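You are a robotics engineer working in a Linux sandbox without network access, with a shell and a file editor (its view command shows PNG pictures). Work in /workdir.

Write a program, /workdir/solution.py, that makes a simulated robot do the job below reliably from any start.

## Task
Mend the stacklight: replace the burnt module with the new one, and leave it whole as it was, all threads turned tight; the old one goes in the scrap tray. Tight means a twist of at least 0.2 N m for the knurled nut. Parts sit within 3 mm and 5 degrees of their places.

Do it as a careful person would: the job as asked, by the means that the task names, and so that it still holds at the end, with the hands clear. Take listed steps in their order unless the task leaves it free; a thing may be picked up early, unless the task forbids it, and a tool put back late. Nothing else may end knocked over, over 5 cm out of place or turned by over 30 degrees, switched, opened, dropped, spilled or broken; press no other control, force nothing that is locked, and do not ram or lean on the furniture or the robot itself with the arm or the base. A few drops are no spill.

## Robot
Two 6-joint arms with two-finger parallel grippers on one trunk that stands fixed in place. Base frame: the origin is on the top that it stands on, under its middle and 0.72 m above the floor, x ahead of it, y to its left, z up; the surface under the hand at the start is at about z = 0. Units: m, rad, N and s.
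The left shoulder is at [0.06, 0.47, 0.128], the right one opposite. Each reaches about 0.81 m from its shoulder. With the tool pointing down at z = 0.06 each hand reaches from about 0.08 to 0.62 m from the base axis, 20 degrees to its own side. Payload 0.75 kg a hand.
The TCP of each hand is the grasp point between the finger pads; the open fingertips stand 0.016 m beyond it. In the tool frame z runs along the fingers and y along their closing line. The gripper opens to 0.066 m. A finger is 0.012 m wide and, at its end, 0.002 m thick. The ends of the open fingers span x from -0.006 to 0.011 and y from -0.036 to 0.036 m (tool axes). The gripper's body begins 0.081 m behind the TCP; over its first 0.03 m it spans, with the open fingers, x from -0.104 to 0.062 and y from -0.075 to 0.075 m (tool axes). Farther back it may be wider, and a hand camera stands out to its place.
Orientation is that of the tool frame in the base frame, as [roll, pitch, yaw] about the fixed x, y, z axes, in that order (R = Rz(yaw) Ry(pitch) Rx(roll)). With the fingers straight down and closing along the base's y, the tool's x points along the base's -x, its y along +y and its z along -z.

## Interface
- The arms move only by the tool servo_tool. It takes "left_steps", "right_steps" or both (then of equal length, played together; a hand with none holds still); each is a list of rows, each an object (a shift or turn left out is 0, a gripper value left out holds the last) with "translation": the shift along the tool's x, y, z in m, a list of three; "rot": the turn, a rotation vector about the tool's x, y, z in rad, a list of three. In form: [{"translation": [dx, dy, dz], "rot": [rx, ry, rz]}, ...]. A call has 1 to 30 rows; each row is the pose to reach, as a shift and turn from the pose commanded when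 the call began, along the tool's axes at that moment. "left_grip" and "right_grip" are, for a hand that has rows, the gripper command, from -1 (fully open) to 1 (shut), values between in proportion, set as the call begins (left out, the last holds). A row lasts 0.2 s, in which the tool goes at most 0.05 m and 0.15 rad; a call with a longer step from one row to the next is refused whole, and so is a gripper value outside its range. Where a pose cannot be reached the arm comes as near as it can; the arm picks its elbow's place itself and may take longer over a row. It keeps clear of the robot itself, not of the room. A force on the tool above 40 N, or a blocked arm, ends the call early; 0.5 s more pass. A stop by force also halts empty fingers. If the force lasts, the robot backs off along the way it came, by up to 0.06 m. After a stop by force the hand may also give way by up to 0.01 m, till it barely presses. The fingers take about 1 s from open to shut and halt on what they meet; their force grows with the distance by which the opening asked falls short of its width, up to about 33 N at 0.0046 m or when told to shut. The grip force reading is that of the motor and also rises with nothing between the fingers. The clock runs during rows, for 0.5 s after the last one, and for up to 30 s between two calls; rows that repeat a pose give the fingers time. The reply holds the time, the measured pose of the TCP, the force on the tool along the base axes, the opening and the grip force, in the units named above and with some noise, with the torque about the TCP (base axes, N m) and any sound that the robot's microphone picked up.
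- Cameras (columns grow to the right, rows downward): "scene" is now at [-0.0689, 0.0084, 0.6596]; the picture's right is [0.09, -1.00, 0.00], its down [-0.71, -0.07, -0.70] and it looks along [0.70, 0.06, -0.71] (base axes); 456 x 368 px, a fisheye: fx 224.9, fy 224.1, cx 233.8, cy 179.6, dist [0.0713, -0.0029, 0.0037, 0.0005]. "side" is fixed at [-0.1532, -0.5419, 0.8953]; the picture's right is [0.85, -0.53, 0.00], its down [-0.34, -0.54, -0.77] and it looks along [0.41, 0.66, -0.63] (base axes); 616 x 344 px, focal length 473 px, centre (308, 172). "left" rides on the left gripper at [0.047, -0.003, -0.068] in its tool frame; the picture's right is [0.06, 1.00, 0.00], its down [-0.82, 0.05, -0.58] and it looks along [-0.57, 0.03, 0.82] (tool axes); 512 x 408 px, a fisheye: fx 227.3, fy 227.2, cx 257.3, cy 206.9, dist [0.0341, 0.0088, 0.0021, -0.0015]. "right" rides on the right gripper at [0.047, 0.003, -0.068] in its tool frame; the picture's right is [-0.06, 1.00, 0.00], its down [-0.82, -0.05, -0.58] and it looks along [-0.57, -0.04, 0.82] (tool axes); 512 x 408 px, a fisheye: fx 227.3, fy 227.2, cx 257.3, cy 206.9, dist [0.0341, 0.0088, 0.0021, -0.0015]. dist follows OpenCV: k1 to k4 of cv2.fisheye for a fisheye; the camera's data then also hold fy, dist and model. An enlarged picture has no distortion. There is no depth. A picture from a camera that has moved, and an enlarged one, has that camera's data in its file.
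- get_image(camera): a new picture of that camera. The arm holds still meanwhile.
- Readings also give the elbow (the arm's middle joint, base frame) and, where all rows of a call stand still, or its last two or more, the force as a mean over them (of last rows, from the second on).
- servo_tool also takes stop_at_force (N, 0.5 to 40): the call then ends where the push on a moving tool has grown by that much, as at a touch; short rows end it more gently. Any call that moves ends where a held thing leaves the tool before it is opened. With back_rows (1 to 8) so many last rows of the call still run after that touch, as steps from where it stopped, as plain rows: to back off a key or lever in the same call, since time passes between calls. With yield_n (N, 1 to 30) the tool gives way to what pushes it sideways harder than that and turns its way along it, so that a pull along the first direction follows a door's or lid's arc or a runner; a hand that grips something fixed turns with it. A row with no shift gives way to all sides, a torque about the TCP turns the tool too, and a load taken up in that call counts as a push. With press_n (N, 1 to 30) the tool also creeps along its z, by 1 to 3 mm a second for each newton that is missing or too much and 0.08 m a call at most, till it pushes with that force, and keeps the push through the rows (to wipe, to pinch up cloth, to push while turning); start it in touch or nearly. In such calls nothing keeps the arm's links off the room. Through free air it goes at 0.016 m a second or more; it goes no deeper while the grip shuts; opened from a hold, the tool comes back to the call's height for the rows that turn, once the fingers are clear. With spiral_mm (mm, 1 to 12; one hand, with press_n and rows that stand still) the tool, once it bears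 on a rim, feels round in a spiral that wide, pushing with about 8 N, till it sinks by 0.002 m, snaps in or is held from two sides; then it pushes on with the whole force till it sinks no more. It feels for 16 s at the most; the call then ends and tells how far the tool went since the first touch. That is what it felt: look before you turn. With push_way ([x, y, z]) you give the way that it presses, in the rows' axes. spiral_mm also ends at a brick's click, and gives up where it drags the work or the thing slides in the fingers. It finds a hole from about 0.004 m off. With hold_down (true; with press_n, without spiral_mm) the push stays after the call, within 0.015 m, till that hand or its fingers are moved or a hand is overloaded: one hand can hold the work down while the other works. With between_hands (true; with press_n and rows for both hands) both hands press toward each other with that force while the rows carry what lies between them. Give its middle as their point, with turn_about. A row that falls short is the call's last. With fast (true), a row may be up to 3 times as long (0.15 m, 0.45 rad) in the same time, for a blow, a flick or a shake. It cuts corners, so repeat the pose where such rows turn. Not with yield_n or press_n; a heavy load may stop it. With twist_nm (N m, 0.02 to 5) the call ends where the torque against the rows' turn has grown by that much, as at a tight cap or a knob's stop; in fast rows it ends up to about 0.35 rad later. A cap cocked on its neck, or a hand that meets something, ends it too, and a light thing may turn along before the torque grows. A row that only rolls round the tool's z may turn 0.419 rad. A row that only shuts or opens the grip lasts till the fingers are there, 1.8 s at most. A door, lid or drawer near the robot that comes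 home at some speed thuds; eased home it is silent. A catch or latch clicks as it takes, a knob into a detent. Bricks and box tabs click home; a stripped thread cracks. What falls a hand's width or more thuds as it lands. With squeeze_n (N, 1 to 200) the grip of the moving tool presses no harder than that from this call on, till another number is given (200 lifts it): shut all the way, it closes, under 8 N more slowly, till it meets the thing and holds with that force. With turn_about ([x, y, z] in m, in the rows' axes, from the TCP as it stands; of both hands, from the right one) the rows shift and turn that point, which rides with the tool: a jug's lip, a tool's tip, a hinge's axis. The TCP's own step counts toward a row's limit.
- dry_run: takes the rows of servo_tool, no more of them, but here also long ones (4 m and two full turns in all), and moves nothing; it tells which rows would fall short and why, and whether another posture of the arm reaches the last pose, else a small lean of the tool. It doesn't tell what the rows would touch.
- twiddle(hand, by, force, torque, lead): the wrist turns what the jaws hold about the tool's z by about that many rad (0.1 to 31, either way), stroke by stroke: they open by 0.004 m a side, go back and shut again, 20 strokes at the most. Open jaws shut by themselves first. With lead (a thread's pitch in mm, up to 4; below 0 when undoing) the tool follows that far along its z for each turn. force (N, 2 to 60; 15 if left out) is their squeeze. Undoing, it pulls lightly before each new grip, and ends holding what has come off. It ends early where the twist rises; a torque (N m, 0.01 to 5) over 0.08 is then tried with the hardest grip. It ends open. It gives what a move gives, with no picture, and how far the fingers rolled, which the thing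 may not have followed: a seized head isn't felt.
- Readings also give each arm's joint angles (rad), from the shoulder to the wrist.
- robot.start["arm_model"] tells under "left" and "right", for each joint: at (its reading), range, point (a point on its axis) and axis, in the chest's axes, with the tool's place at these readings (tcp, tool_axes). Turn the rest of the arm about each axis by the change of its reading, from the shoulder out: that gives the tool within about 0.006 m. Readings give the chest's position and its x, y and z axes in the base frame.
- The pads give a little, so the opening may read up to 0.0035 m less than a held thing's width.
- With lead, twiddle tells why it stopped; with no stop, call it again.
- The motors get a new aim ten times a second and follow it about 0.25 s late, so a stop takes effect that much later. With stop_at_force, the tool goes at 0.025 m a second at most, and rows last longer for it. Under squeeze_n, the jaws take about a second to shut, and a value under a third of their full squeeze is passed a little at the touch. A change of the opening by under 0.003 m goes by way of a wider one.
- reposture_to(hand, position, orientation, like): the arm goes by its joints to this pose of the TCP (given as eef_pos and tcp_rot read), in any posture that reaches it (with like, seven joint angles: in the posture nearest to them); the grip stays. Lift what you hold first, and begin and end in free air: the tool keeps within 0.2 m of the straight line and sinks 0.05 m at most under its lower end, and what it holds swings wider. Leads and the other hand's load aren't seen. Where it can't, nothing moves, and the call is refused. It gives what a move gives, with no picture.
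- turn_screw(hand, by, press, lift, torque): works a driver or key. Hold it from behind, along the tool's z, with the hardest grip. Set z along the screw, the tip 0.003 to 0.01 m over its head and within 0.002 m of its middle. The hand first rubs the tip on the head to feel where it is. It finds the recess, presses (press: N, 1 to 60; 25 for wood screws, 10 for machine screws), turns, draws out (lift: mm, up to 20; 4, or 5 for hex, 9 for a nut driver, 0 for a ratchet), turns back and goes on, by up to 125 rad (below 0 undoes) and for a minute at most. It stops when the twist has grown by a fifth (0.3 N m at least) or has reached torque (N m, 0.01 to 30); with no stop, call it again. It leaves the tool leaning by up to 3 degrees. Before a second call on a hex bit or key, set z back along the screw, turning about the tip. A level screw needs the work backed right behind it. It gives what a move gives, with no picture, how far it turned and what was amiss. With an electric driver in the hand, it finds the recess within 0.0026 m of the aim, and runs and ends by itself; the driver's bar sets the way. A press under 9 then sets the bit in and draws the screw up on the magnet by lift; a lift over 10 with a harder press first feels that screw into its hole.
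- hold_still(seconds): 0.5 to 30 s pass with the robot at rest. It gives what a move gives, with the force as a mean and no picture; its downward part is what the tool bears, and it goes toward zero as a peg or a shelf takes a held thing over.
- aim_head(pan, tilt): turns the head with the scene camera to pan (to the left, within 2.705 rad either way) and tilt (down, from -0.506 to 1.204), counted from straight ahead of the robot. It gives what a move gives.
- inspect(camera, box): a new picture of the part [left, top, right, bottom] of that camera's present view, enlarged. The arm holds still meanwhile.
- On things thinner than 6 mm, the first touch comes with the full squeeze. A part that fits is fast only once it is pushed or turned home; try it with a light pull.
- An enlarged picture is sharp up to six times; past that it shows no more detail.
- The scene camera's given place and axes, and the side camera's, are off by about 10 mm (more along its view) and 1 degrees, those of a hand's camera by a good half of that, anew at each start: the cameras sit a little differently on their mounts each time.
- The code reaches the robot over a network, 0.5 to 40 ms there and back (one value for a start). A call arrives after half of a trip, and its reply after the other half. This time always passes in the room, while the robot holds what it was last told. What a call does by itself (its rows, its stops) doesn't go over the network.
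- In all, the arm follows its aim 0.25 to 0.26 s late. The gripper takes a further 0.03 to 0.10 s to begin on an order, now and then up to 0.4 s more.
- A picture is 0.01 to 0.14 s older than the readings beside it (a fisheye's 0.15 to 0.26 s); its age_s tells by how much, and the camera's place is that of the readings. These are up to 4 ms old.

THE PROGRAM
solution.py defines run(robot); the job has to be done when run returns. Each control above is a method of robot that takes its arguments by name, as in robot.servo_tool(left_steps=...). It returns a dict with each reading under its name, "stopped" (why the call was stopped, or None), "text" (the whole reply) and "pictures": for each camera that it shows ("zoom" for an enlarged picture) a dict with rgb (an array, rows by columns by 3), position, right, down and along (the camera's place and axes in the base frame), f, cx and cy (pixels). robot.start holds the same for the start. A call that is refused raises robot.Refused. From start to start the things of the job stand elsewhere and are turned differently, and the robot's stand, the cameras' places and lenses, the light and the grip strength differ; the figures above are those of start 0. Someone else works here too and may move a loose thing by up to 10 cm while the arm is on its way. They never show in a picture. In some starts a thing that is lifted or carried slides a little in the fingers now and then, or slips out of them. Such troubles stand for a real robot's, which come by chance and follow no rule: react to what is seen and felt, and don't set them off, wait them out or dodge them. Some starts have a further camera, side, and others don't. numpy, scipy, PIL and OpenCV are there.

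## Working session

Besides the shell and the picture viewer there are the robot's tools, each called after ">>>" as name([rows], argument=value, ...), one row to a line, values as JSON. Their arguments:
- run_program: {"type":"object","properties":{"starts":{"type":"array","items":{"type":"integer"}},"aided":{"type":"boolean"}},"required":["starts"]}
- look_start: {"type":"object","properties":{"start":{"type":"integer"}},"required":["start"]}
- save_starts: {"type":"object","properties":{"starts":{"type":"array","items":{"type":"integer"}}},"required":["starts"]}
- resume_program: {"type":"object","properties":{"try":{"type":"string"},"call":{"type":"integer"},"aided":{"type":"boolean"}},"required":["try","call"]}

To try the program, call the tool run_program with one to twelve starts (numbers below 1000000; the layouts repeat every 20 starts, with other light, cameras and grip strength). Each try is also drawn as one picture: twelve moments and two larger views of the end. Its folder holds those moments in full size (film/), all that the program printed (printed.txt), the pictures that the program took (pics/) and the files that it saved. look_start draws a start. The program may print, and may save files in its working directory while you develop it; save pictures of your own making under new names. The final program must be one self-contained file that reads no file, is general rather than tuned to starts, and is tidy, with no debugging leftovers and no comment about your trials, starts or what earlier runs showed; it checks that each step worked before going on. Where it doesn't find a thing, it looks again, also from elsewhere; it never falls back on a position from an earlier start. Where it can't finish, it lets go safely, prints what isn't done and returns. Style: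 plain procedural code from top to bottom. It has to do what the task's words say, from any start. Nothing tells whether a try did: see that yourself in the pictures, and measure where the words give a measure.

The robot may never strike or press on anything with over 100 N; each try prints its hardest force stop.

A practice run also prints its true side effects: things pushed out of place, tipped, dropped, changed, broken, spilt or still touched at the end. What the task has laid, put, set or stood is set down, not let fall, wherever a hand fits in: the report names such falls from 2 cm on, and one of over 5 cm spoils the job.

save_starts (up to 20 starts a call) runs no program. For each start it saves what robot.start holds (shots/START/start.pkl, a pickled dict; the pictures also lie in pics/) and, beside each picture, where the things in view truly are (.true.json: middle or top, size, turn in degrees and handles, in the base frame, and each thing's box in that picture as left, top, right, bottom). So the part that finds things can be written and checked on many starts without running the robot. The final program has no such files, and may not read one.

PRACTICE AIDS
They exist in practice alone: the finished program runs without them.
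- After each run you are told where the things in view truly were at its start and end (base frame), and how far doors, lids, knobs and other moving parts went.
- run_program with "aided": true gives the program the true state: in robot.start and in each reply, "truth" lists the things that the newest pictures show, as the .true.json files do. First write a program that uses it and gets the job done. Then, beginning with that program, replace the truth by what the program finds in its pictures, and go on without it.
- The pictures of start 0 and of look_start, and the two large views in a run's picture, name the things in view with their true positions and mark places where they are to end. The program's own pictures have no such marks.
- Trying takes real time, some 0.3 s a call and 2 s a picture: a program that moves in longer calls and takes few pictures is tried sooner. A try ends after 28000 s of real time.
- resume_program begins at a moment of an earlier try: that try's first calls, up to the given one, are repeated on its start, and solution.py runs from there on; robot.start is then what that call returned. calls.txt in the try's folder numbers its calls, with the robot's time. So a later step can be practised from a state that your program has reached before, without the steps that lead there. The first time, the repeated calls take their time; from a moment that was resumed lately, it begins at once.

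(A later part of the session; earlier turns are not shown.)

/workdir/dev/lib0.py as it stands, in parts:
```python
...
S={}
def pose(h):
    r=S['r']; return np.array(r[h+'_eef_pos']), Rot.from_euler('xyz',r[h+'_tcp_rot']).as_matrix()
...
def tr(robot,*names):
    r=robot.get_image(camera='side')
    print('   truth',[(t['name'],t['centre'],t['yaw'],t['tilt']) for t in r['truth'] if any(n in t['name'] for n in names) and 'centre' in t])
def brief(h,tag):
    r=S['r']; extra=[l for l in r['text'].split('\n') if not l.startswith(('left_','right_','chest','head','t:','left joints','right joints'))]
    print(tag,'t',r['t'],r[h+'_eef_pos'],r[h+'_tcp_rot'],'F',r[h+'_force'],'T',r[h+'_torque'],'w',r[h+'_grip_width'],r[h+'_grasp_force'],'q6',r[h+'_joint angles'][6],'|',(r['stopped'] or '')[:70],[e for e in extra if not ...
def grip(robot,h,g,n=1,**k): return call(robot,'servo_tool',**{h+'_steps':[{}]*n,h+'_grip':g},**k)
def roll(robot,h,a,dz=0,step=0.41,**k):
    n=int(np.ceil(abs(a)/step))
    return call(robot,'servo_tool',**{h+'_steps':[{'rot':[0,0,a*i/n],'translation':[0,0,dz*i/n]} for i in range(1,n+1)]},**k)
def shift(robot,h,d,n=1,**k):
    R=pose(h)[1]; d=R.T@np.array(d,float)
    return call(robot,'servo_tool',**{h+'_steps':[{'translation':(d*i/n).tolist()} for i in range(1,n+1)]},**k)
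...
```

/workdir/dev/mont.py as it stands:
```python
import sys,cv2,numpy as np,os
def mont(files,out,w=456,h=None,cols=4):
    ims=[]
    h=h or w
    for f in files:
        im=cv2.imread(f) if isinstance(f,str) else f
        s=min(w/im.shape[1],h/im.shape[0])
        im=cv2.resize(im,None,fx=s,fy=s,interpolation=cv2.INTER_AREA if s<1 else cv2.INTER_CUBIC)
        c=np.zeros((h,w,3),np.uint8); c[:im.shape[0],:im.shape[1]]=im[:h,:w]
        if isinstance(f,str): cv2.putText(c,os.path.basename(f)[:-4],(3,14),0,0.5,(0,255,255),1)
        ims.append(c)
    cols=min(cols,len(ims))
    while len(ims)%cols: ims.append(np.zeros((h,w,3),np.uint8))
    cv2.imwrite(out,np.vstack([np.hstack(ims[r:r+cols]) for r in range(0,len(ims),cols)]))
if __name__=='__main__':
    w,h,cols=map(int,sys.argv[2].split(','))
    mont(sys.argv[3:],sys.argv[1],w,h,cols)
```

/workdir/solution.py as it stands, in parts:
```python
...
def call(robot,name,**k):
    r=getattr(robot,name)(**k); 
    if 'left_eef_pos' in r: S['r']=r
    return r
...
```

>>> resume_program(try="007_start0", call=59, aided=true)

```text
start 0: the program ran to its end; ended at 212 s after 89 calls; force stops 0; side effects: none; picture: runs/012_start0/film.png
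truly, at the start (base frame, m): green module middle [0.266, 0.14, 0.086], turned -90.0 degrees; new module middle [0.15, 0.075, 0.016], turned 59.0 degrees; red module middle [0.266, 0.14, 0.15], turned -90.0 degrees; buzzer module middle [0.266, 0.14, 0.177], turned -90.0 degrees; stacklight cover middle [0.266, 0.14, 0.193], turned -90.0 degrees; knurled nut middle [0.266, 0.14, 0.21], turned -90.0 degrees; burnt module middle [0.266, 0.14, 0.118], turned -90.0 degrees; scrap tray top [0.341, -0.015, 0.004], turned -90.0 degrees; thumb nut middle [0.216, -0.43, 0.011], turned -90.0 degrees; flanged bush middle [0.241, -0.348, 0.018], turned -90.0 degrees; flanged bush middle [0.241, -0.292, 0.018], turned -90.0 degrees; ring gear middle [0.386, -0.27, 0.012], turned -90.0 degrees; gear set leaflet middle [0.615, -0.49, 0.133], turned -90.0 degrees; flanged bush middle [0.241, -0.236, 0.018], turned -90.0 degrees; flanged bush middle [0.241, -0.18, 0.018], turned -90.0 degrees; stacklight leaflet middle [0.559, 0.063, 0.133], turned -90.0 degrees
truly, at the end (base frame, m): green module middle [0.266, 0.14, 0.086], turned -90.0 degrees; new module middle [0.134, 0.006, 0.016], turned 19.0 degrees; red module middle [0.266, 0.14, 0.15], turned -90.0 degrees; buzzer module middle [0.266, 0.14, 0.177], turned -90.0 degrees; stacklight cover middle [0.266, 0.14, 0.194], turned -90.0 degrees; knurled nut middle [-0.094, -0.257, 0.013], turned 63.0 degrees; burnt module middle [0.266, 0.14, 0.118], turned -90.0 degrees; scrap tray top [0.341, -0.015, 0.004], turned -90.0 degrees; scrap tray middle [0.341, -0.015, 0.018], turned -90.0 degrees; thumb nut middle [0.216, -0.43, 0.011], turned -90.0 degrees; stacklight leaflet middle [0.559, 0.063, 0.133], turned -90.0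 degrees; flanged bush middle [0.241, -0.348, 0.018], turned -90.0 degrees; socket middle [0.016, 0.08, 0.014], turned -96.0 degrees; flanged bush middle [0.241, -0.292, 0.018], turned -90.0 degrees; ring gear middle [0.386, -0.27, 0.012], turned -90.0 degrees; gear set leaflet middle [0.615, -0.49, 0.133], turned -90.0 degrees
urled nut', [-0.094, -0.257, 0.013], 63.0, 90)]
turn t 112.4 [0.2642, 0.1416, 0.2492] [3.133, -0.012, -0.569] F [2.1, -3.5, 3.1] T [0.1, 0.08, 0.04] w 0.0 26.4 q6 -2.697 |  []
   truth [('knurled nut', [-0.094, -0.257, 0.013], 63.0, 90)]
turn t 121.3 [0.2639, 0.1415, 0.2487] [3.133, -0.012, -0.571] F [3.0, -4.7, 3.8] T [0.21, 0.23, -0.01] w 0.0 25.6 q6 -2.698 |  []
   truth [('knurled nut', [-0.094, -0.257, 0.013], 63.0, 90)]
turn t 130.4 [0.264, 0.1416, 0.2479] [3.135, -0.012, -0.566] F [3.0, -5.3, 5.0] T [0.26, 0.21, -0.01] w 0.0 25.5 q6 -2.695 |  []
   truth [('knurled nut', [-0.094, -0.257, 0.013], 63.0, 90)]
turn t 139.5 [0.2642, 0.1416, 0.2464] [3.135, -0.012, -0.566] F [2.4, -6.1, 5.1] T [0.28, 0.08, -0.02] w 0.0 25.4 q6 -2.695 |  []
   truth [('knurled nut', [-0.094, -0.257, 0.013], 63.0, 90)]
turn t 148.7 [0.2639, 0.141, 0.2454] [3.131, -0.012, -0.564] F [3.7, -5.8, 4.9] T [0.27, 0.21, -0.04] w 0.0004 26.2 q6 -2.691 |  []
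   truth [('knurled nut', [-0.094, -0.257, 0.013], 63.0, 90)]
turn t 158.1 [0.2639, 0.1417, 0.2446] [3.133, -0.01, -0.567] F [1.3, -1.8, 1.9] T [0.04, -0.03, 0.0] w 0.0 26.1 q6 -2.697 |  []
   truth [('knurled nut', [-0.094, -0.257, 0.013], 63.0, 90)]
turn t 167.2 [0.2643, 0.142, 0.2447] [3.135, -0.01, -0.569] F [1.4, -2.4, 2.8] T [0.21, 0.1, -0.02] w 0.0 26.3 q6 -2.698 |  []
   truth [('knurled nut', [-0.094, -0.257, 0.013], 63.0, 90)]
turn t 176.2 [0.2645, 0.1415, 0.2433] [3.133, -0.014, -0.569] F [3.7, -4.8, 4.8] T [0.25, 0.14, 0.0] w 0.0001 26.2 q6 -2.698 |  []
   truth [('knurled nut', [-0.094, -0.257, 0.013], 63.0, 90)]
turn t 185.1 [0.2647, 0.1417, 0.2428] [3.135, -0.014, -0.567] F [2.2, -4.0, 4.1] T [0.28, 0.14, 0.02] w 0.0 25.6 q6 -2.697 |  []
   truth [('knurled nut', [-0.094, -0.257, 0.013], 63.0, 90)]
turn t 194.2 [0.2647, 0.1417, 0.2423] [3.134, -0.012, -0.565] F [2.3, -2.5, 3.2] T [0.22, 0.16, -0.02] w 0.0 26.2 q6 -2.695 |  []
   truth [('knurled nut', [-0.094, -0.257, 0.013], 63.0, 90)]
step 1.401 -0.02 head pan, tilt: [0.093, 0.794] [63.0]
step 1.304 0.04 head pan, tilt: [0.093, 0.794] [63.0]
step 1.203 0.01 head pan, tilt: [0.093, 0.794] [63.0]
step 1.1 -0.04 head pan, tilt: [0.093, 0.794] [63.0]
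step 1.002 0.01 head pan, tilt: [0.093, 0.794] [63.0]
step 0.901 0.02 head pan, tilt: [0.093, 0.794] [63.0]
step 0.805 -0.03 head pan, tilt: [0.093, 0.794] [63.0]
step 0.7 0.02 head pan, tilt: [0.093, 0.794] [63.0]
step 0.604 0.03 head pan, tilt: [0.093, 0.794] [63.0]
step 0.503 0.0 head pan, tilt: [0.093, 0.794] [63.0]
```

```bash
cd /workdir; head -c 2000 runs/012_start0/printed.txt
```

```text
down t 88.6 [0.2641, 0.1431, 0.249] [-3.142, -0.008, -1.452] F [-2.4, 4.2, -6.7] T [-0.32, -0.15, -0.03] w 0.0245 32.9 q6 2.7 | stopped in row 4 (left hand): the force on the tool changed by as much []
   truth [('knurled nut', [0.265, 0.141, 0.236], -27.0, 0)]
   truth [('knurled nut', [0.13, 0.081, 0.026], 66.0, 131)]
turn t 94.0 [0.2638, 0.1425, 0.2505] [3.135, -0.009, -0.565] F [-0.3, 0.8, 0.1] T [0.15, 0.16, 0.0] w 0.0 25.5 q6 -2.695 |  []
   truth [('knurled nut', [-0.094, -0.257, 0.013], 63.0, 90)]
turn t 103.1 [0.2636, 0.1415, 0.2508] [3.133, -0.012, -0.562] F [3.5, -5.1, 4.4] T [0.27, 0.17, 0.01] w 0.0 26.0 q6 -2.69 |  []
   truth [('knurled nut', [-0.094, -0.257, 0.013], 63.0, 90)]
turn t 112.4 [0.2642, 0.1416, 0.2492] [3.133, -0.012, -0.569] F [2.1, -3.5, 3.1] T [0.1, 0.08, 0.04] w 0.0 26.4 q6 -2.697 |  []
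   truth [('knurled nut', [-0.094, -0.257, 0.013], 63.0, 90)]
turn t 121.3 [0.2639, 0.1415, 0.2487] [3.133, -0.012, -0.571] F [3.0, -4.7, 3.8] T [0.21, 0.23, -0.01] w 0.0 25.6 q6 -2.698 |  []
   truth [('knurled nut', [-0.094, -0.257, 0.013], 63.0, 90)]
turn t 130.4 [0.264, 0.1416, 0.2479] [3.135, -0.012, -0.566] F [3.0, -5.3, 5.0] T [0.26, 0.21, -0.01] w 0.0 25.5 q6 -2.695 |  []
   truth [('knurled nut', [-0.094, -0.257, 0.013], 63.0, 90)]
turn t 139.5 [0.2642, 0.1416, 0.2464] [3.135, -0.012, -0.566] F [2.4, -6.1, 5.1] T [0.28, 0.08, -0.02] w 0.0 25.4 q6 -2.695 |  []
   truth [('knurled nut', [-0.094, -0.257, 0.013], 63.0, 90)]
turn t 148.7 [0.2639, 0.141, 0.2454] [3.131, -0.012, -0.564] F [3.7, -5.8, 4.9] T [0.27, 0.21, -0.04] w 0.0004 26.2 q6 -2.691 |  []
   truth [('knurled nut', [-0.094, -0.257, 0.013], 63.0, 90)]
turn t 158.1 [0.2639, 0.1417, 0.2446] [3.133, -0.01, -0.567] F [1.3, -1.8, 1.9] T [0.04, -0.03, 0.0] w 0.0 26.1 q6 -2.697 |  []
   truth [('knurled nut', [-0.094, -0.257, 0.013], 63.0, 90)]
turn t 167.2 [0.2643, 0.142, 0.2447] [3.135, -0.01, -0.569] F [1.4, -2.4, 2.8] T [0.21, 0.1, -0.02] w 0.0 26.3 q6 -2.698 |  []
   truth [('knurled nut
```

```bash
cd /workdir; cat dev/lib0.py > solution.py; cat >> solution.py <<'E'
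def run(robot):
    S['r']=robot.start
    h='left'
    shift(robot,h,[0.001,-0.001,-0.012],4)
    shift(robot,h,[0,0,-0.024],12,stop_at_force=7); brief(h,'down'); tr(robot,'knurled')
    if pose(h)[0][2]>0.234: return
    grip(robot,h,-0.1); tr(robot,'knurled'); grip(robot,h,1)
    def st():
        r=S['r']; t=[t for t in robot.get_image(camera='side')['truth'] if 'knurled' in t['name']][0]
        print(r['left_joint angles'][6],r['left_eef_pos'][2],'Fz',r['left_force'][2],'Tz',r['left_torque'][2],(r['stopped'] or '')[:90],t['centre'][2],t['yaw'],t['tilt'])
    for i in range(12):
        r=roll(robot,h,5.4,0.00086,twist_nm=0.15); st()
        if r['stopped']: break
        grip(robot,h,-0.1); roll(robot,h,-5.4); grip(robot,h,1)
    grip(robot,h,-0.1); roll(robot,h,S['r']['left_joint angles'][6]-1.5); grip(robot,h,1)
    for i in range(12):
        roll(robot,h,0.15); st()
    grip(robot,h,-0.1)
E
```

```text
(no output)
```

>>> resume_program(try="007_start0", call=59, aided=true)

```text
start 0: the program ran to its end; ended at 91 s after 3 calls; force stops 0; side effects: tw nut is still touched; picture: runs/013_start0/film.png
truly, at the start (base frame, m): green module middle [0.266, 0.14, 0.086], turned -90.0 degrees; new module middle [0.15, 0.075, 0.016], turned 59.0 degrees; red module middle [0.266, 0.14, 0.15], turned -90.0 degrees; buzzer module middle [0.266, 0.14, 0.177], turned -90.0 degrees; stacklight cover middle [0.266, 0.14, 0.193], turned -90.0 degrees; knurled nut middle [0.266, 0.14, 0.21], turned -90.0 degrees; burnt module middle [0.266, 0.14, 0.118], turned -90.0 degrees; scrap tray top [0.341, -0.015, 0.004], turned -90.0 degrees; thumb nut middle [0.216, -0.43, 0.011], turned -90.0 degrees; flanged bush middle [0.241, -0.348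, 0.018], turned -90.0 degrees; flanged bush middle [0.241, -0.292, 0.018], turned -90.0 degrees; ring gear middle [0.386, -0.27, 0.012], turned -90.0 degrees; gear set leaflet middle [0.615, -0.49, 0.133], turned -90.0 degrees; flanged bush middle [0.241, -0.236, 0.018], turned -90.0 degrees; flanged bush middle [0.241, -0.18, 0.018], turned -90.0 degrees; stacklight leaflet middle [0.559, 0.063, 0.133], turned -90.0 degrees
truly, at the end (base frame, m): green module middle [0.266, 0.14, 0.086], turned -90.0 degrees; new module middle [0.15, 0.075, 0.016], turned 59.0 degrees; red module middle [0.266, 0.14, 0.15], turned -90.0 degrees; buzzer module middle [0.266, 0.14, 0.177], turned -90.0 degrees; stacklight cover middle [0.266, 0.14, 0.194], turned -90.0 degrees; knurled nut middle [0.266, 0.14, 0.223], turned -27.0 degrees; burnt module middle [0.266, 0.14, 0.118], turned -90.0 degrees; scrap tray top [0.341, -0.015, 0.004], turned -90.0 degrees; scrap tray middle [0.341, -0.015, 0.018], turned -90.0 degrees; thumb nut middle [0.216, -0.43, 0.011], turned -90.0 degrees; stacklight leaflet middle [0.559, 0.063, 0.133], turned -90.0 degrees; flanged bush middle [0.241, -0.348, 0.018], turned -90.0 degrees; socket middle [0.016, 0.08, 0.014], turned -96.0 degrees; flanged bush middle [0.241, -0.292, 0.018], turned -90.0 degrees; ring gear middle [0.386, -0.27, 0.012], turned -90.0 degrees; gear set leaflet middle [0.615, -0.49, 0.133], turned -90.0 degrees
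down t 90.5 [0.265, 0.1422, 0.2353] [-3.138, -0.016, -1.452] F [-3.4, 5.6, -6.1] T [-0.3, -0.13, -0.01] w 0.0245 33.0 q6 2.698 | stopped in row 7 (left hand): the force on the tool changed by as much []
   truth [('knurled nut', [0.266, 0.14, 0.223], -27.0, 0)]
```

```bash
cd /workdir; python3 - <<'E'
s=open('solution.py').read()
s=s.replace("""    shift(robot,h,[0.001,-0.001,-0.012],4)
    shift(robot,h,[0,0,-0.024],12,stop_at_force=7); brief(h,'down'); tr(robot,'knurled')
""","""    for i in range(4):
        shift(robot,h,[0,0,-0.004],2); brief(h,'down'); tr(robot,'knurled')
    if pose(h)[0][2]>0.232:
        call(robot,'servo_tool',left_steps=[{}]*3,press_n=6,spiral_mm=4); brief(h,'spiral'); print(S['r']['stopped']); tr(robot,'knurled')
""")
open('solution.py','w').write(s)
E
```

```text
(no output)
```

>>> resume_program(try="013_start0", call=61, aided=true)

```text
start 0: the program ran to its end; ended at 147 s after 61 calls; force stops 0; side effects: tw cover is still touched; picture: runs/014_start0/film.png
truly, at the start (base frame, m): green module middle [0.266, 0.14, 0.086], turned -90.0 degrees; new module middle [0.15, 0.075, 0.016], turned 59.0 degrees; red module middle [0.266, 0.14, 0.15], turned -90.0 degrees; buzzer module middle [0.266, 0.14, 0.177], turned -90.0 degrees; stacklight cover middle [0.266, 0.14, 0.193], turned -90.0 degrees; knurled nut middle [0.266, 0.14, 0.21], turned -90.0 degrees; burnt module middle [0.266, 0.14, 0.118], turned -90.0 degrees; scrap tray top [0.341, -0.015, 0.004], turned -90.0 degrees; thumb nut middle [0.216, -0.43, 0.011], turned -90.0 degrees; flanged bush middle [0.241, -0.348, 0.018], turned -90.0 degrees; flanged bush middle [0.241, -0.292, 0.018], turned -90.0 degrees; ring gear middle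 [0.386, -0.27, 0.012], turned -90.0 degrees; gear set leaflet middle [0.615, -0.49, 0.133], turned -90.0 degrees; flanged bush middle [0.241, -0.236, 0.018], turned -90.0 degrees; flanged bush middle [0.241, -0.18, 0.018], turned -90.0 degrees; stacklight leaflet middle [0.559, 0.063, 0.133], turned -90.0 degrees
truly, at the end (base frame, m): green module middle [0.267, 0.14, 0.086], turned -107.0 degrees; new module middle [0.15, 0.075, 0.016], turned 59.0 degrees; red module middle [0.267, 0.14, 0.15], turned -110.0 degrees; buzzer module middle [0.267, 0.14, 0.177], turned -121.0 degrees; stacklight cover middle [0.267, 0.14, 0.194], turned -139.0 degrees; knurled nut middle [0.266, 0.14, 0.212], turned 5.0 degrees; burnt module middle [0.267, 0.14, 0.118], turned -107.0 degrees; scrap tray top [0.341, -0.015, 0.004], turned -90.0 degrees; scrap tray middle [0.341, -0.015, 0.018], turned -90.0 degrees; stacklight leaflet middle [0.559, 0.063, 0.133], turned -90.0 degrees; thumb nut middle [0.216, -0.43, 0.011], turned -90.0 degrees; socket middle [0.016, 0.08, 0.014], turned -96.0 degrees; flanged bush middle [0.241, -0.348, 0.018], turned -90.0 degrees; flanged bush middle [0.241, -0.292, 0.018], turned -90.0 degrees; flanged bush middle [0.241, -0.18, 0.018], turned -90.0 degrees; ring gear middle [0.386, -0.27, 0.012], turned -90.0 degrees
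down t 91.4 [0.2651, 0.1415, 0.2343] [-3.136, -0.017, -1.452] F [2.0, -3.1, 3.6] T [0.25, 0.19, -0.03] w 0.0245 32.9 q6 2.698 |  []
   truth [('knurled nut', [0.266, 0.14, 0.222], -27.0, 1)]
down t 92.4 [0.2651, 0.1416, 0.2302] [-3.138, -0.015, -1.452] F [1.7, -1.5, 3.8] T [0.27, 0.2, -0.05] w 0.0245 32.9 q6 2.698 |  []
   truth [('knurled nut', [0.266, 0.14, 0.217], -28.0, 1)]
down t 93.3 [0.2648, 0.1419, 0.2286] [-3.136, -0.015, -1.452] F [3.0, -4.2, 12.8] T [0.39, 0.37, 0.0] w 0.0245 32.9 q6 2.7 |  []
   truth [('knurled nut', [0.266, 0.14, 0.216], -28.0, 0)]
down t 94.2 [0.2648, 0.142, 0.2284] [-3.131, -0.028, -1.451] F [2.1, -2.5, 15.0] T [0.37, 0.29, 0.02] w 0.0245 33.3 q6 2.7 |  []
   truth [('knurled nut', [0.266, 0.14, 0.216], -28.0, 0)]
   truth [('knurled nut', [0.266, 0.14, 0.216], -28.0, 0)]
-2.688 0.2228 Fz 2.7 Tz 0.02  0.215 19.0 0
-2.697 0.2198 Fz 4.0 Tz 0.03  0.214 74.0 0
-2.695 0.2171 Fz 0.3 Tz 0.01  0.213 126.0 0
-2.688 0.2157 Fz 0.2 Tz 0.07  0.212 177.0 0
1.471 0.2156 Fz 3.5 Tz -0.13 stopped in row 5 (left hand): the torque grew by the amount asked; the commanded pose is n 0.212 108.0 0
1.354 0.216 Fz 1.2 Tz 0.04  0.212 99.0 0
1.208 0.216 Fz 0.2 Tz 0.06  0.212 91.0 0
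1.059 0.2158 Fz -0.4 Tz 0.06  0.212 82.0 0
0.913 0.2157 Fz 0.1 Tz 0.07  0.212 74.0 0
0.761 0.216 Fz -0.3 Tz 0.09  0.212 65.0 0
0.618 0.216 Fz 0.1 Tz 0.14  0.212 57.0 0
0.469 0.216 Fz 0.2 Tz 0.18  0.212 48.0 0
0.321 0.2158 Fz 0.2 Tz 0.19  0.212 40.0 0
0.171 0.2158 Fz 1.7 Tz 0.19  0.212 31.0 0
0.03 0.2157 Fz 0.4 Tz 0.19  0.212 23.0 0
-0.127 0.2157 Fz -0.8 Tz 0.18  0.212 14.0 0
-0.278 0.2157 Fz 0.7 Tz 0.21  0.212 5.0 0
```

```bash
cd /workdir; head -12 runs/014_start0/printed.txt | cut -c1-220
```

```text
down t 91.4 [0.2651, 0.1415, 0.2343] [-3.136, -0.017, -1.452] F [2.0, -3.1, 3.6] T [0.25, 0.19, -0.03] w 0.0245 32.9 q6 2.698 |  []
   truth [('knurled nut', [0.266, 0.14, 0.222], -27.0, 1)]
down t 92.4 [0.2651, 0.1416, 0.2302] [-3.138, -0.015, -1.452] F [1.7, -1.5, 3.8] T [0.27, 0.2, -0.05] w 0.0245 32.9 q6 2.698 |  []
   truth [('knurled nut', [0.266, 0.14, 0.217], -28.0, 1)]
down t 93.3 [0.2648, 0.1419, 0.2286] [-3.136, -0.015, -1.452] F [3.0, -4.2, 12.8] T [0.39, 0.37, 0.0] w 0.0245 32.9 q6 2.7 |  []
   truth [('knurled nut', [0.266, 0.14, 0.216], -28.0, 0)]
down t 94.2 [0.2648, 0.142, 0.2284] [-3.131, -0.028, -1.451] F [2.1, -2.5, 15.0] T [0.37, 0.29, 0.02] w 0.0245 33.3 q6 2.7 |  []
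   truth [('knurled nut', [0.266, 0.14, 0.216], -28.0, 0)]
   truth [('knurled nut', [0.266, 0.14, 0.216], -28.0, 0)]
-2.688 0.2228 Fz 2.7 Tz 0.02  0.215 19.0 0
-2.697 0.2198 Fz 4.0 Tz 0.03  0.214 74.0 0
-2.695 0.2171 Fz 0.3 Tz 0.01  0.213 126.0 0
```

```bash
cd /workdir && ls && ls dev runs && cat dev/lib0.py && cat dev/vis0.py
```

```text
dev
pics
runs
shots
solution.py
start0
dev:
lib0.py
m.png
mont.py
scenes0.png
scenes1.png
t1.py
t2.py
t3.py
vis0.py

runs:
002_start0
003_start0
004_start0
004_start8
005_start0
006_start0
007_start0
008_start0
009_start8
010_start0
010_start1
010_start2
010_start20
011_start0
012_start0
013_start0
014_start0
import numpy as np, pickle, time
from scipy.spatial.transform import Rotation as Rot
np.set_printoptions(precision=4,suppress=True,linewidth=160)
S={}
def pose(h):
    r=S['r']; return np.array(r[h+'_eef_pos']), Rot.from_euler('xyz',r[h+'_tcp_rot']).as_matrix()
def call(robot,name,**k):
    r=getattr(robot,name)(**k); 
    if 'left_eef_pos' in r: S['r']=r
    return r
def downR(yaw,lean=0):
    return Rot.from_euler('z',yaw).as_matrix()@Rot.from_euler('y',-lean).as_matrix()@np.diag([-1.,1,-1])
def move(robot,h,p,R,step=0.03,hold=1,**k):
    p0,R0=pose(h)
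    d=R0.T@(np.array(p)-p0); w=Rot.from_matrix(R0.T@R).as_rotvec()
    n=int(min(30-hold,max(1,np.ceil(max(np.linalg.norm(d)/step,np.linalg.norm(w)/0.12)))))
    rows=[{'translation':(d*i/n).tolist(),'rot':(w*i/n).tolist()} for i in list(range(1,n+1))+[n]*hold]
    return call(robot,'servo_tool',**{h+'_steps':rows},**k)
def err(h,p,R):
    p0,R0=pose(h); return (p0-p)*1000, np.degrees(Rot.from_matrix(R0@R.T).as_rotvec())
def rep(h,p,R,tag=''):
    e,w=err(h,p,R); r=S['r']
    print(tag,'t',r['t'],'e',e.round(1),'w',w.round(2),'F',r[h+'_force'],'q',r[h+'_joint angles'],r['stopped'])
def project(pic,P):
    d=np.atleast_2d(P)-pic['position']; x,y,z=d@pic['right'],d@pic['down'],d@pic['along']
    if pic.get('model')=='fisheye':
        r=np.hypot(x,y); th=np.arctan2(r,z); k=pic['dist']
        td=th*(1+k[0]*th**2+k[1]*th**4+k[2]*th**6+k[3]*th**8); s=td/np.maximum(r,1e-12)
        return np.c_[pic['cx']+pic['f']*x*s,pic['cy']+pic['fy']*y*s]
    return np.c_[pic['cx']+pic['f']*x/z,pic['cy']+pic['f']*y/z]
LOG=[]
def snap(robot,cam,box,tag):
    r=robot.inspect(camera=cam,box=[int(b) for b in box]); p=r['pictures']['zoom']
    LOG.append((tag,p,{k:v for k,v in S['r'].items() if k not in('pictures','text')})); return p
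def dump(): pickle.dump(LOG,open('log.pkl','wb'))
def goto(robot,h,p,R,n=3):
    for i in range(n): move(robot,h,p,R)
def tr(robot,*names):
    r=robot.get_image(camera='side')
    print('   truth',[(t['name'],t['centre'],t['yaw'],t['tilt']) for t in r['truth'] if any(n in t['name'] for n in names) and 'centre' in t])
def brief(h,tag):
    r=S['r']; extra=[l for l in r['text'].split('\n') if not l.startswith(('left_','right_','chest','head','t:','left joints','right joints'))]
    print(tag,'t',r['t'],r[h+'_eef_pos'],r[h+'_tcp_rot'],'F',r[h+'_force'],'T',r[h+'_torque'],'w',r[h+'_grip_width'],r[h+'_grasp_force'],'q6',r[h+'_joint angles'][6],'|',(r['stopped'] or '')[:70],[e for e in extra if not e.startswith('stop')])
def grip(robot,h,g,n=1,**k): return call(robot,'servo_tool',**{h+'_steps':[{}]*n,h+'_grip':g},**k)
def roll(robot,h,a,dz=0,step=0.41,**k):
    n=int(np.ceil(abs(a)/step))
    return call(robot,'servo_tool',**{h+'_steps':[{'rot':[0,0,a*i/n],'translation':[0,0,dz*i/n]} for i in range(1,n+1)]},**k)
def shift(robot,h,d,n=1,**k):
    R=pose(h)[1]; d=R.T@np.array(d,float)
    return call(robot,'servo_tool',**{h+'_steps':[{'translation':(d*i/n).tolist()} for i in range(1,n+1)]},**k)
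CMD={}
def cmove(robot,h,p,R,step=0.03,hold=0,**k):
    p0,R0=CMD.setdefault(h,pose(h))
    d=R0.T@(np.array(p)-p0); w=Rot.from_matrix(R0.T@R).as_rotvec()
    n=int(min(30-hold,max(1,np.ceil(max(np.linalg.norm(d)/step,np.linalg.norm(w)/0.12)))))
    rows=[{'translation':(d*i/n).tolist(),'rot':(w*i/n).tolist()} for i in list(range(1,n+1))+[n]*hold]
    CMD[h]=(np.array(p,float),R)
    return call(robot,'servo_tool',**{h+'_steps':rows},**k)
import numpy as np, cv2, json
from scipy.spatial.transform import Rotation as Rot
from scipy.optimize import least_squares
from scipy.ndimage import map_coordinates
np.set_printoptions(precision=4,suppress=True,linewidth=160)
def load(f):
    p=json.load(open(f.replace('.png','.json'))); p={k:(np.array(v) if isinstance(v,list) else v) for k,v in p.items()}
    p['rgb']=cv2.imread(f)[:,:,::-1].copy(); return p
def project(pic,P):
    d=np.atleast_2d(P)-pic['position']; x,y,z=d@pic['right'],d@pic['down'],d@pic['along']
    if pic.get('model')=='fisheye':
        r=np.hypot(x,y); th=np.arctan2(r,z); k=pic['dist']
        td=th*(1+k[0]*th**2+k[1]*th**4+k[2]*th**6+k[3]*th**8); s=td/np.maximum(r,1e-12)
        return np.c_[pic['cx']+pic['f']*x*s,pic['cy']+pic['fy']*y*s]
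    return np.c_[pic['cx']+pic['f']*x/z,pic['cy']+pic['f']*y/z]
def ring(c,R,r,z,a):
    return c+np.c_[r*np.cos(a),r*np.sin(a),np.full(len(a),z)]@R.T
def draw(pic,c,R,circles,scale=2):
    im=cv2.resize(pic['rgb'][:,:,::-1],None,fx=scale,fy=scale,interpolation=cv2.INTER_CUBIC)
    a=np.linspace(0,2*np.pi,90)
    for r,z in circles:
        for u in project(pic,ring(c,R,r,z,a)):
            if np.all(np.abs(u)<5000): cv2.circle(im,tuple(np.round((u*scale-0.5)*16).astype(int)),12,(255,0,255),-1,cv2.LINE_AA,4)
    return im
import pickle
def frame(axis):
    z=axis/np.linalg.norm(axis); x=np.cross([0,1.,0],z); x/=np.linalg.norm(x); return np.c_[x,np.cross(z,x),z]
def smooth(pic):
    if 'sm' not in pic: pic['sm']=cv2.GaussianBlur(np.sqrt(pic['rgb'].astype(np.float32))*16,(0,0),1.0)
    return pic['sm']
def profiles(pic,u,n,w):
    s=np.arange(-w-1,w+1.01,0.5); q=(u[:,None,:]+s[None,:,None]*n[:,None,:]-0.5).astype(np.float32)
    v=cv2.remap(smooth(pic),q[...,0],q[...,1],cv2.INTER_LINEAR,borderMode=cv2.BORDER_REPLICATE)
    g=np.linalg.norm(v[:,4:]-v[:,:-4],axis=2)/2
    return s[2:-2],g
def hidden(cam,P,c,R,solids):
    a=(cam-c)@R; b=(P-c)@R; out=np.zeros(len(P),bool)
    for r,z0,z1 in solids:
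        t0=(z1-a[2])/(b[:,2]-a[2]); t1=np.minimum((z0-a[2])/(b[:,2]-a[2]),0.995)
        d=b[:,:2]-a[:2]; t=np.clip(-(d@a[:2])/np.sum(d*d,1),t0,np.maximum(t1,t0))
        out|=(t1>t0)&(np.linalg.norm(a[:2]+t[:,None]*d,axis=1)<r)
    return out
def fit(pic,c,R,circles,solids,reach=(25,12,6,3,2),zc=0.2):
    a=np.linspace(0,2*np.pi,120,endpoint=False)
    L=np.vstack([ring(np.zeros(3),np.eye(3),r,z,a) for r,z in circles]); L2=np.vstack([ring(np.zeros(3),np.eye(3),r,z,a+0.01) for r,z in circles])
    piv=np.array([0,0,zc])
    def upd(x):
        R2=R@Rot.from_rotvec([x[3],x[4],0]).as_matrix(); return c+R@piv+x[:3]-R2@piv,R2
    for w in reach:
        P=c+L@R.T; u=project(pic,P); t=project(pic,c+L2@R.T)-u; t/=np.linalg.norm(t,axis=1)[:,None]; n=np.c_[t[:,1],-t[:,0]]
        H,W=pic['rgb'].shape[:2]
        ok=~hidden(pic['position'],P,c,R,solids)&(u[:,0]>3)&(u[:,0]<W-3)&(u[:,1]>3)&(u[:,1]<H-3)
        u,n,Lk=u[ok],n[ok],L[ok]
        s,g=profiles(pic,u,n,w); k=np.argmax(g*np.exp(-0.5*(s/w)**2),1); off=s[k]
        tgt=u+off[:,None]*n
        def res(x):
            c2,R2=upd(x); return np.r_[np.sum((project(pic,c2+Lk@R2.T)-tgt)*n,1),x[:3]/0.02,x[3:]/0.1]
        o=least_squares(res,np.zeros(5),loss='cauchy',f_scale=max(0.5,w/6),x_scale=[1e-3]*3+[1e-2]*2)
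        c,R=upd(o.x)
    return c,R,np.median(np.abs(o.fun)),np.mean(np.abs(o.fun)<1)
```

```bash
cd /workdir && cat solution.py | tail -80; cat dev/t2.py; nproc; free -g
```

```text
import numpy as np, pickle, time
from scipy.spatial.transform import Rotation as Rot
np.set_printoptions(precision=4,suppress=True,linewidth=160)
S={}
def pose(h):
    r=S['r']; return np.array(r[h+'_eef_pos']), Rot.from_euler('xyz',r[h+'_tcp_rot']).as_matrix()
def call(robot,name,**k):
    r=getattr(robot,name)(**k); 
    if 'left_eef_pos' in r: S['r']=r
    return r
def downR(yaw,lean=0):
    return Rot.from_euler('z',yaw).as_matrix()@Rot.from_euler('y',-lean).as_matrix()@np.diag([-1.,1,-1])
def move(robot,h,p,R,step=0.03,hold=1,**k):
    p0,R0=pose(h)
    d=R0.T@(np.array(p)-p0); w=Rot.from_matrix(R0.T@R).as_rotvec()
    n=int(min(30-hold,max(1,np.ceil(max(np.linalg.norm(d)/step,np.linalg.norm(w)/0.12)))))
    rows=[{'translation':(d*i/n).tolist(),'rot':(w*i/n).tolist()} for i in list(range(1,n+1))+[n]*hold]
    return call(robot,'servo_tool',**{h+'_steps':rows},**k)
def err(h,p,R):
    p0,R0=pose(h); return (p0-p)*1000, np.degrees(Rot.from_matrix(R0@R.T).as_rotvec())
def rep(h,p,R,tag=''):
    e,w=err(h,p,R); r=S['r']
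    print(tag,'t',r['t'],'e',e.round(1),'w',w.round(2),'F',r[h+'_force'],'q',r[h+'_joint angles'],r['stopped'])
def project(pic,P):
    d=np.atleast_2d(P)-pic['position']; x,y,z=d@pic['right'],d@pic['down'],d@pic['along']
    if pic.get('model')=='fisheye':
        r=np.hypot(x,y); th=np.arctan2(r,z); k=pic['dist']
        td=th*(1+k[0]*th**2+k[1]*th**4+k[2]*th**6+k[3]*th**8); s=td/np.maximum(r,1e-12)
        return np.c_[pic['cx']+pic['f']*x*s,pic['cy']+pic['fy']*y*s]
    return np.c_[pic['cx']+pic['f']*x/z,pic['cy']+pic['f']*y/z]
LOG=[]
def snap(robot,cam,box,tag):
    r=robot.inspect(camera=cam,box=[int(b) for b in box]); p=r['pictures']['zoom']
    LOG.append((tag,p,{k:v for k,v in S['r'].items() if k not in('pictures','text')})); return p
def dump(): pickle.dump(LOG,open('log.pkl','wb'))
def goto(robot,h,p,R,n=3):
    for i in range(n): move(robot,h,p,R)
def tr(robot,*names):
    r=robot.get_image(camera='side')
    print('   truth',[(t['name'],t['centre'],t['yaw'],t['tilt']) for t in r['truth'] if any(n in t['name'] for n in names) and 'centre' in t])
def brief(h,tag):
    r=S['r']; extra=[l for l in r['text'].split('\n') if not l.startswith(('left_','right_','chest','head','t:','left joints','right joints'))]
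    print(tag,'t',r['t'],r[h+'_eef_pos'],r[h+'_tcp_rot'],'F',r[h+'_force'],'T',r[h+'_torque'],'w',r[h+'_grip_width'],r[h+'_grasp_force'],'q6',r[h+'_joint angles'][6],'|',(r['stopped'] or '')[:70],[e for e in extra if not e.startswith('stop')])
def grip(robot,h,g,n=1,**k): return call(robot,'servo_tool',**{h+'_steps':[{}]*n,h+'_grip':g},**k)
def roll(robot,h,a,dz=0,step=0.41,**k):
    n=int(np.ceil(abs(a)/step))
    return call(robot,'servo_tool',**{h+'_steps':[{'rot':[0,0,a*i/n],'translation':[0,0,dz*i/n]} for i in range(1,n+1)]},**k)
def shift(robot,h,d,n=1,**k):
    R=pose(h)[1]; d=R.T@np.array(d,float)
    return call(robot,'servo_tool',**{h+'_steps':[{'translation':(d*i/n).tolist()} for i in range(1,n+1)]},**k)
CMD={}
def cmove(robot,h,p,R,step=0.03,hold=0,**k):
    p0,R0=CMD.setdefault(h,pose(h))
    d=R0.T@(np.array(p)-p0); w=Rot.from_matrix(R0.T@R).as_rotvec()
    n=int(min(30-hold,max(1,np.ceil(max(np.linalg.norm(d)/step,np.linalg.norm(w)/0.12)))))
    rows=[{'translation':(d*i/n).tolist(),'rot':(w*i/n).tolist()} for i in list(range(1,n+1))+[n]*hold]
    CMD[h]=(np.array(p,float),R)
    return call(robot,'servo_tool',**{h+'_steps':rows},**k)
def run(robot):
    S['r']=robot.start
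    h='left'
    for i in range(4):
        shift(robot,h,[0,0,-0.004],2); brief(h,'down'); tr(robot,'knurled')
    if pose(h)[0][2]>0.232:
        call(robot,'servo_tool',left_steps=[{}]*3,press_n=6,spiral_mm=4); brief(h,'spiral'); print(S['r']['stopped']); tr(robot,'knurled')
    if pose(h)[0][2]>0.234: return
    grip(robot,h,-0.1); tr(robot,'knurled'); grip(robot,h,1)
    def st():
        r=S['r']; t=[t for t in robot.get_image(camera='side')['truth'] if 'knurled' in t['name']][0]
        print(r['left_joint angles'][6],r['left_eef_pos'][2],'Fz',r['left_force'][2],'Tz',r['left_torque'][2],(r['stopped'] or '')[:90],t['centre'][2],t['yaw'],t['tilt'])
    for i in range(12):
        r=roll(robot,h,5.4,0.00086,twist_nm=0.15); st()
        if r['stopped']: break
        grip(robot,h,-0.1); roll(robot,h,-5.4); grip(robot,h,1)
    grip(robot,h,-0.1); roll(robot,h,S['r']['left_joint angles'][6]-1.5); grip(robot,h,1)
    for i in range(12):
        roll(robot,h,0.15); st()
    grip(robot,h,-0.1)
from vis0 import *
import sys
from mont import mont
log=pickle.load(open(sys.argv[1]+'/log.pkl','rb')); st=np.array(eval(sys.argv[2]))
ims=[]
for tag,p,rd in log[2:]:
    tp=np.array(rd['left_eef_pos']); tR=Rot.from_euler('xyz',rd['left_tcp_rot']).as_matrix()
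    # init from brass blob
    hsv=cv2.cvtColor(p['rgb'],cv2.COLOR_RGB2HSV); m=((hsv[...,0]>10)&(hsv[...,0]<26)&(hsv[...,1]>130)).astype(np.uint8)
    m=cv2.morphologyEx(m,cv2.MORPH_OPEN,np.ones((9,9)))
    n,lab,stt,cen=cv2.connectedComponentsWithStats(m); u0=project(p,st+[0,0,0.217])[0]
    k=1+np.argmax(stt[1:,4]/(1+np.linalg.norm(cen[1:]-u0,axis=1)/30)); u=cen[k]
    d=p['along']+p['right']*(u[0]-p['cx'])/p['f']+p['down']*(u[1]-p['cy'])/p['f']
    P=p['position']+d*(0.217-p['position'][2])/d[2]; c=np.r_[P[:2],0]
    circ=[(0.027,0.1985),(0.042,0.003)]; sol=[(0.0275,0.05,0.198),(0.0135,0.199,0.221)]
    c,R,med,inl=fit(p,c,np.eye(3),circ,sol,(30,25,12,12,6,3,2))
    top=c+R@[0,0,0.2]
    print(f'{tag:16s} top err base',((top-st-[0,0,0.2])*1000).round(1),'tool',(tR.T@(top-st-[0,0,0.2])*1000).round(1),'axis deg base',np.degrees(R[:2,2]).round(2),'tool',np.degrees(tR.T@(R[:,2]-[0,0,1]))[:2].round(2),round(med,2),round(inl,2))
    ims.append(draw(p,c,R,circ+[(0.013,0.221)],1))
mont(ims[:8],'dev/m.png',400,400,4)
2
               total        used        free      shared  buff/cache   available
Mem:               3           0           3           0           0           3
Swap:              0           0           0
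```

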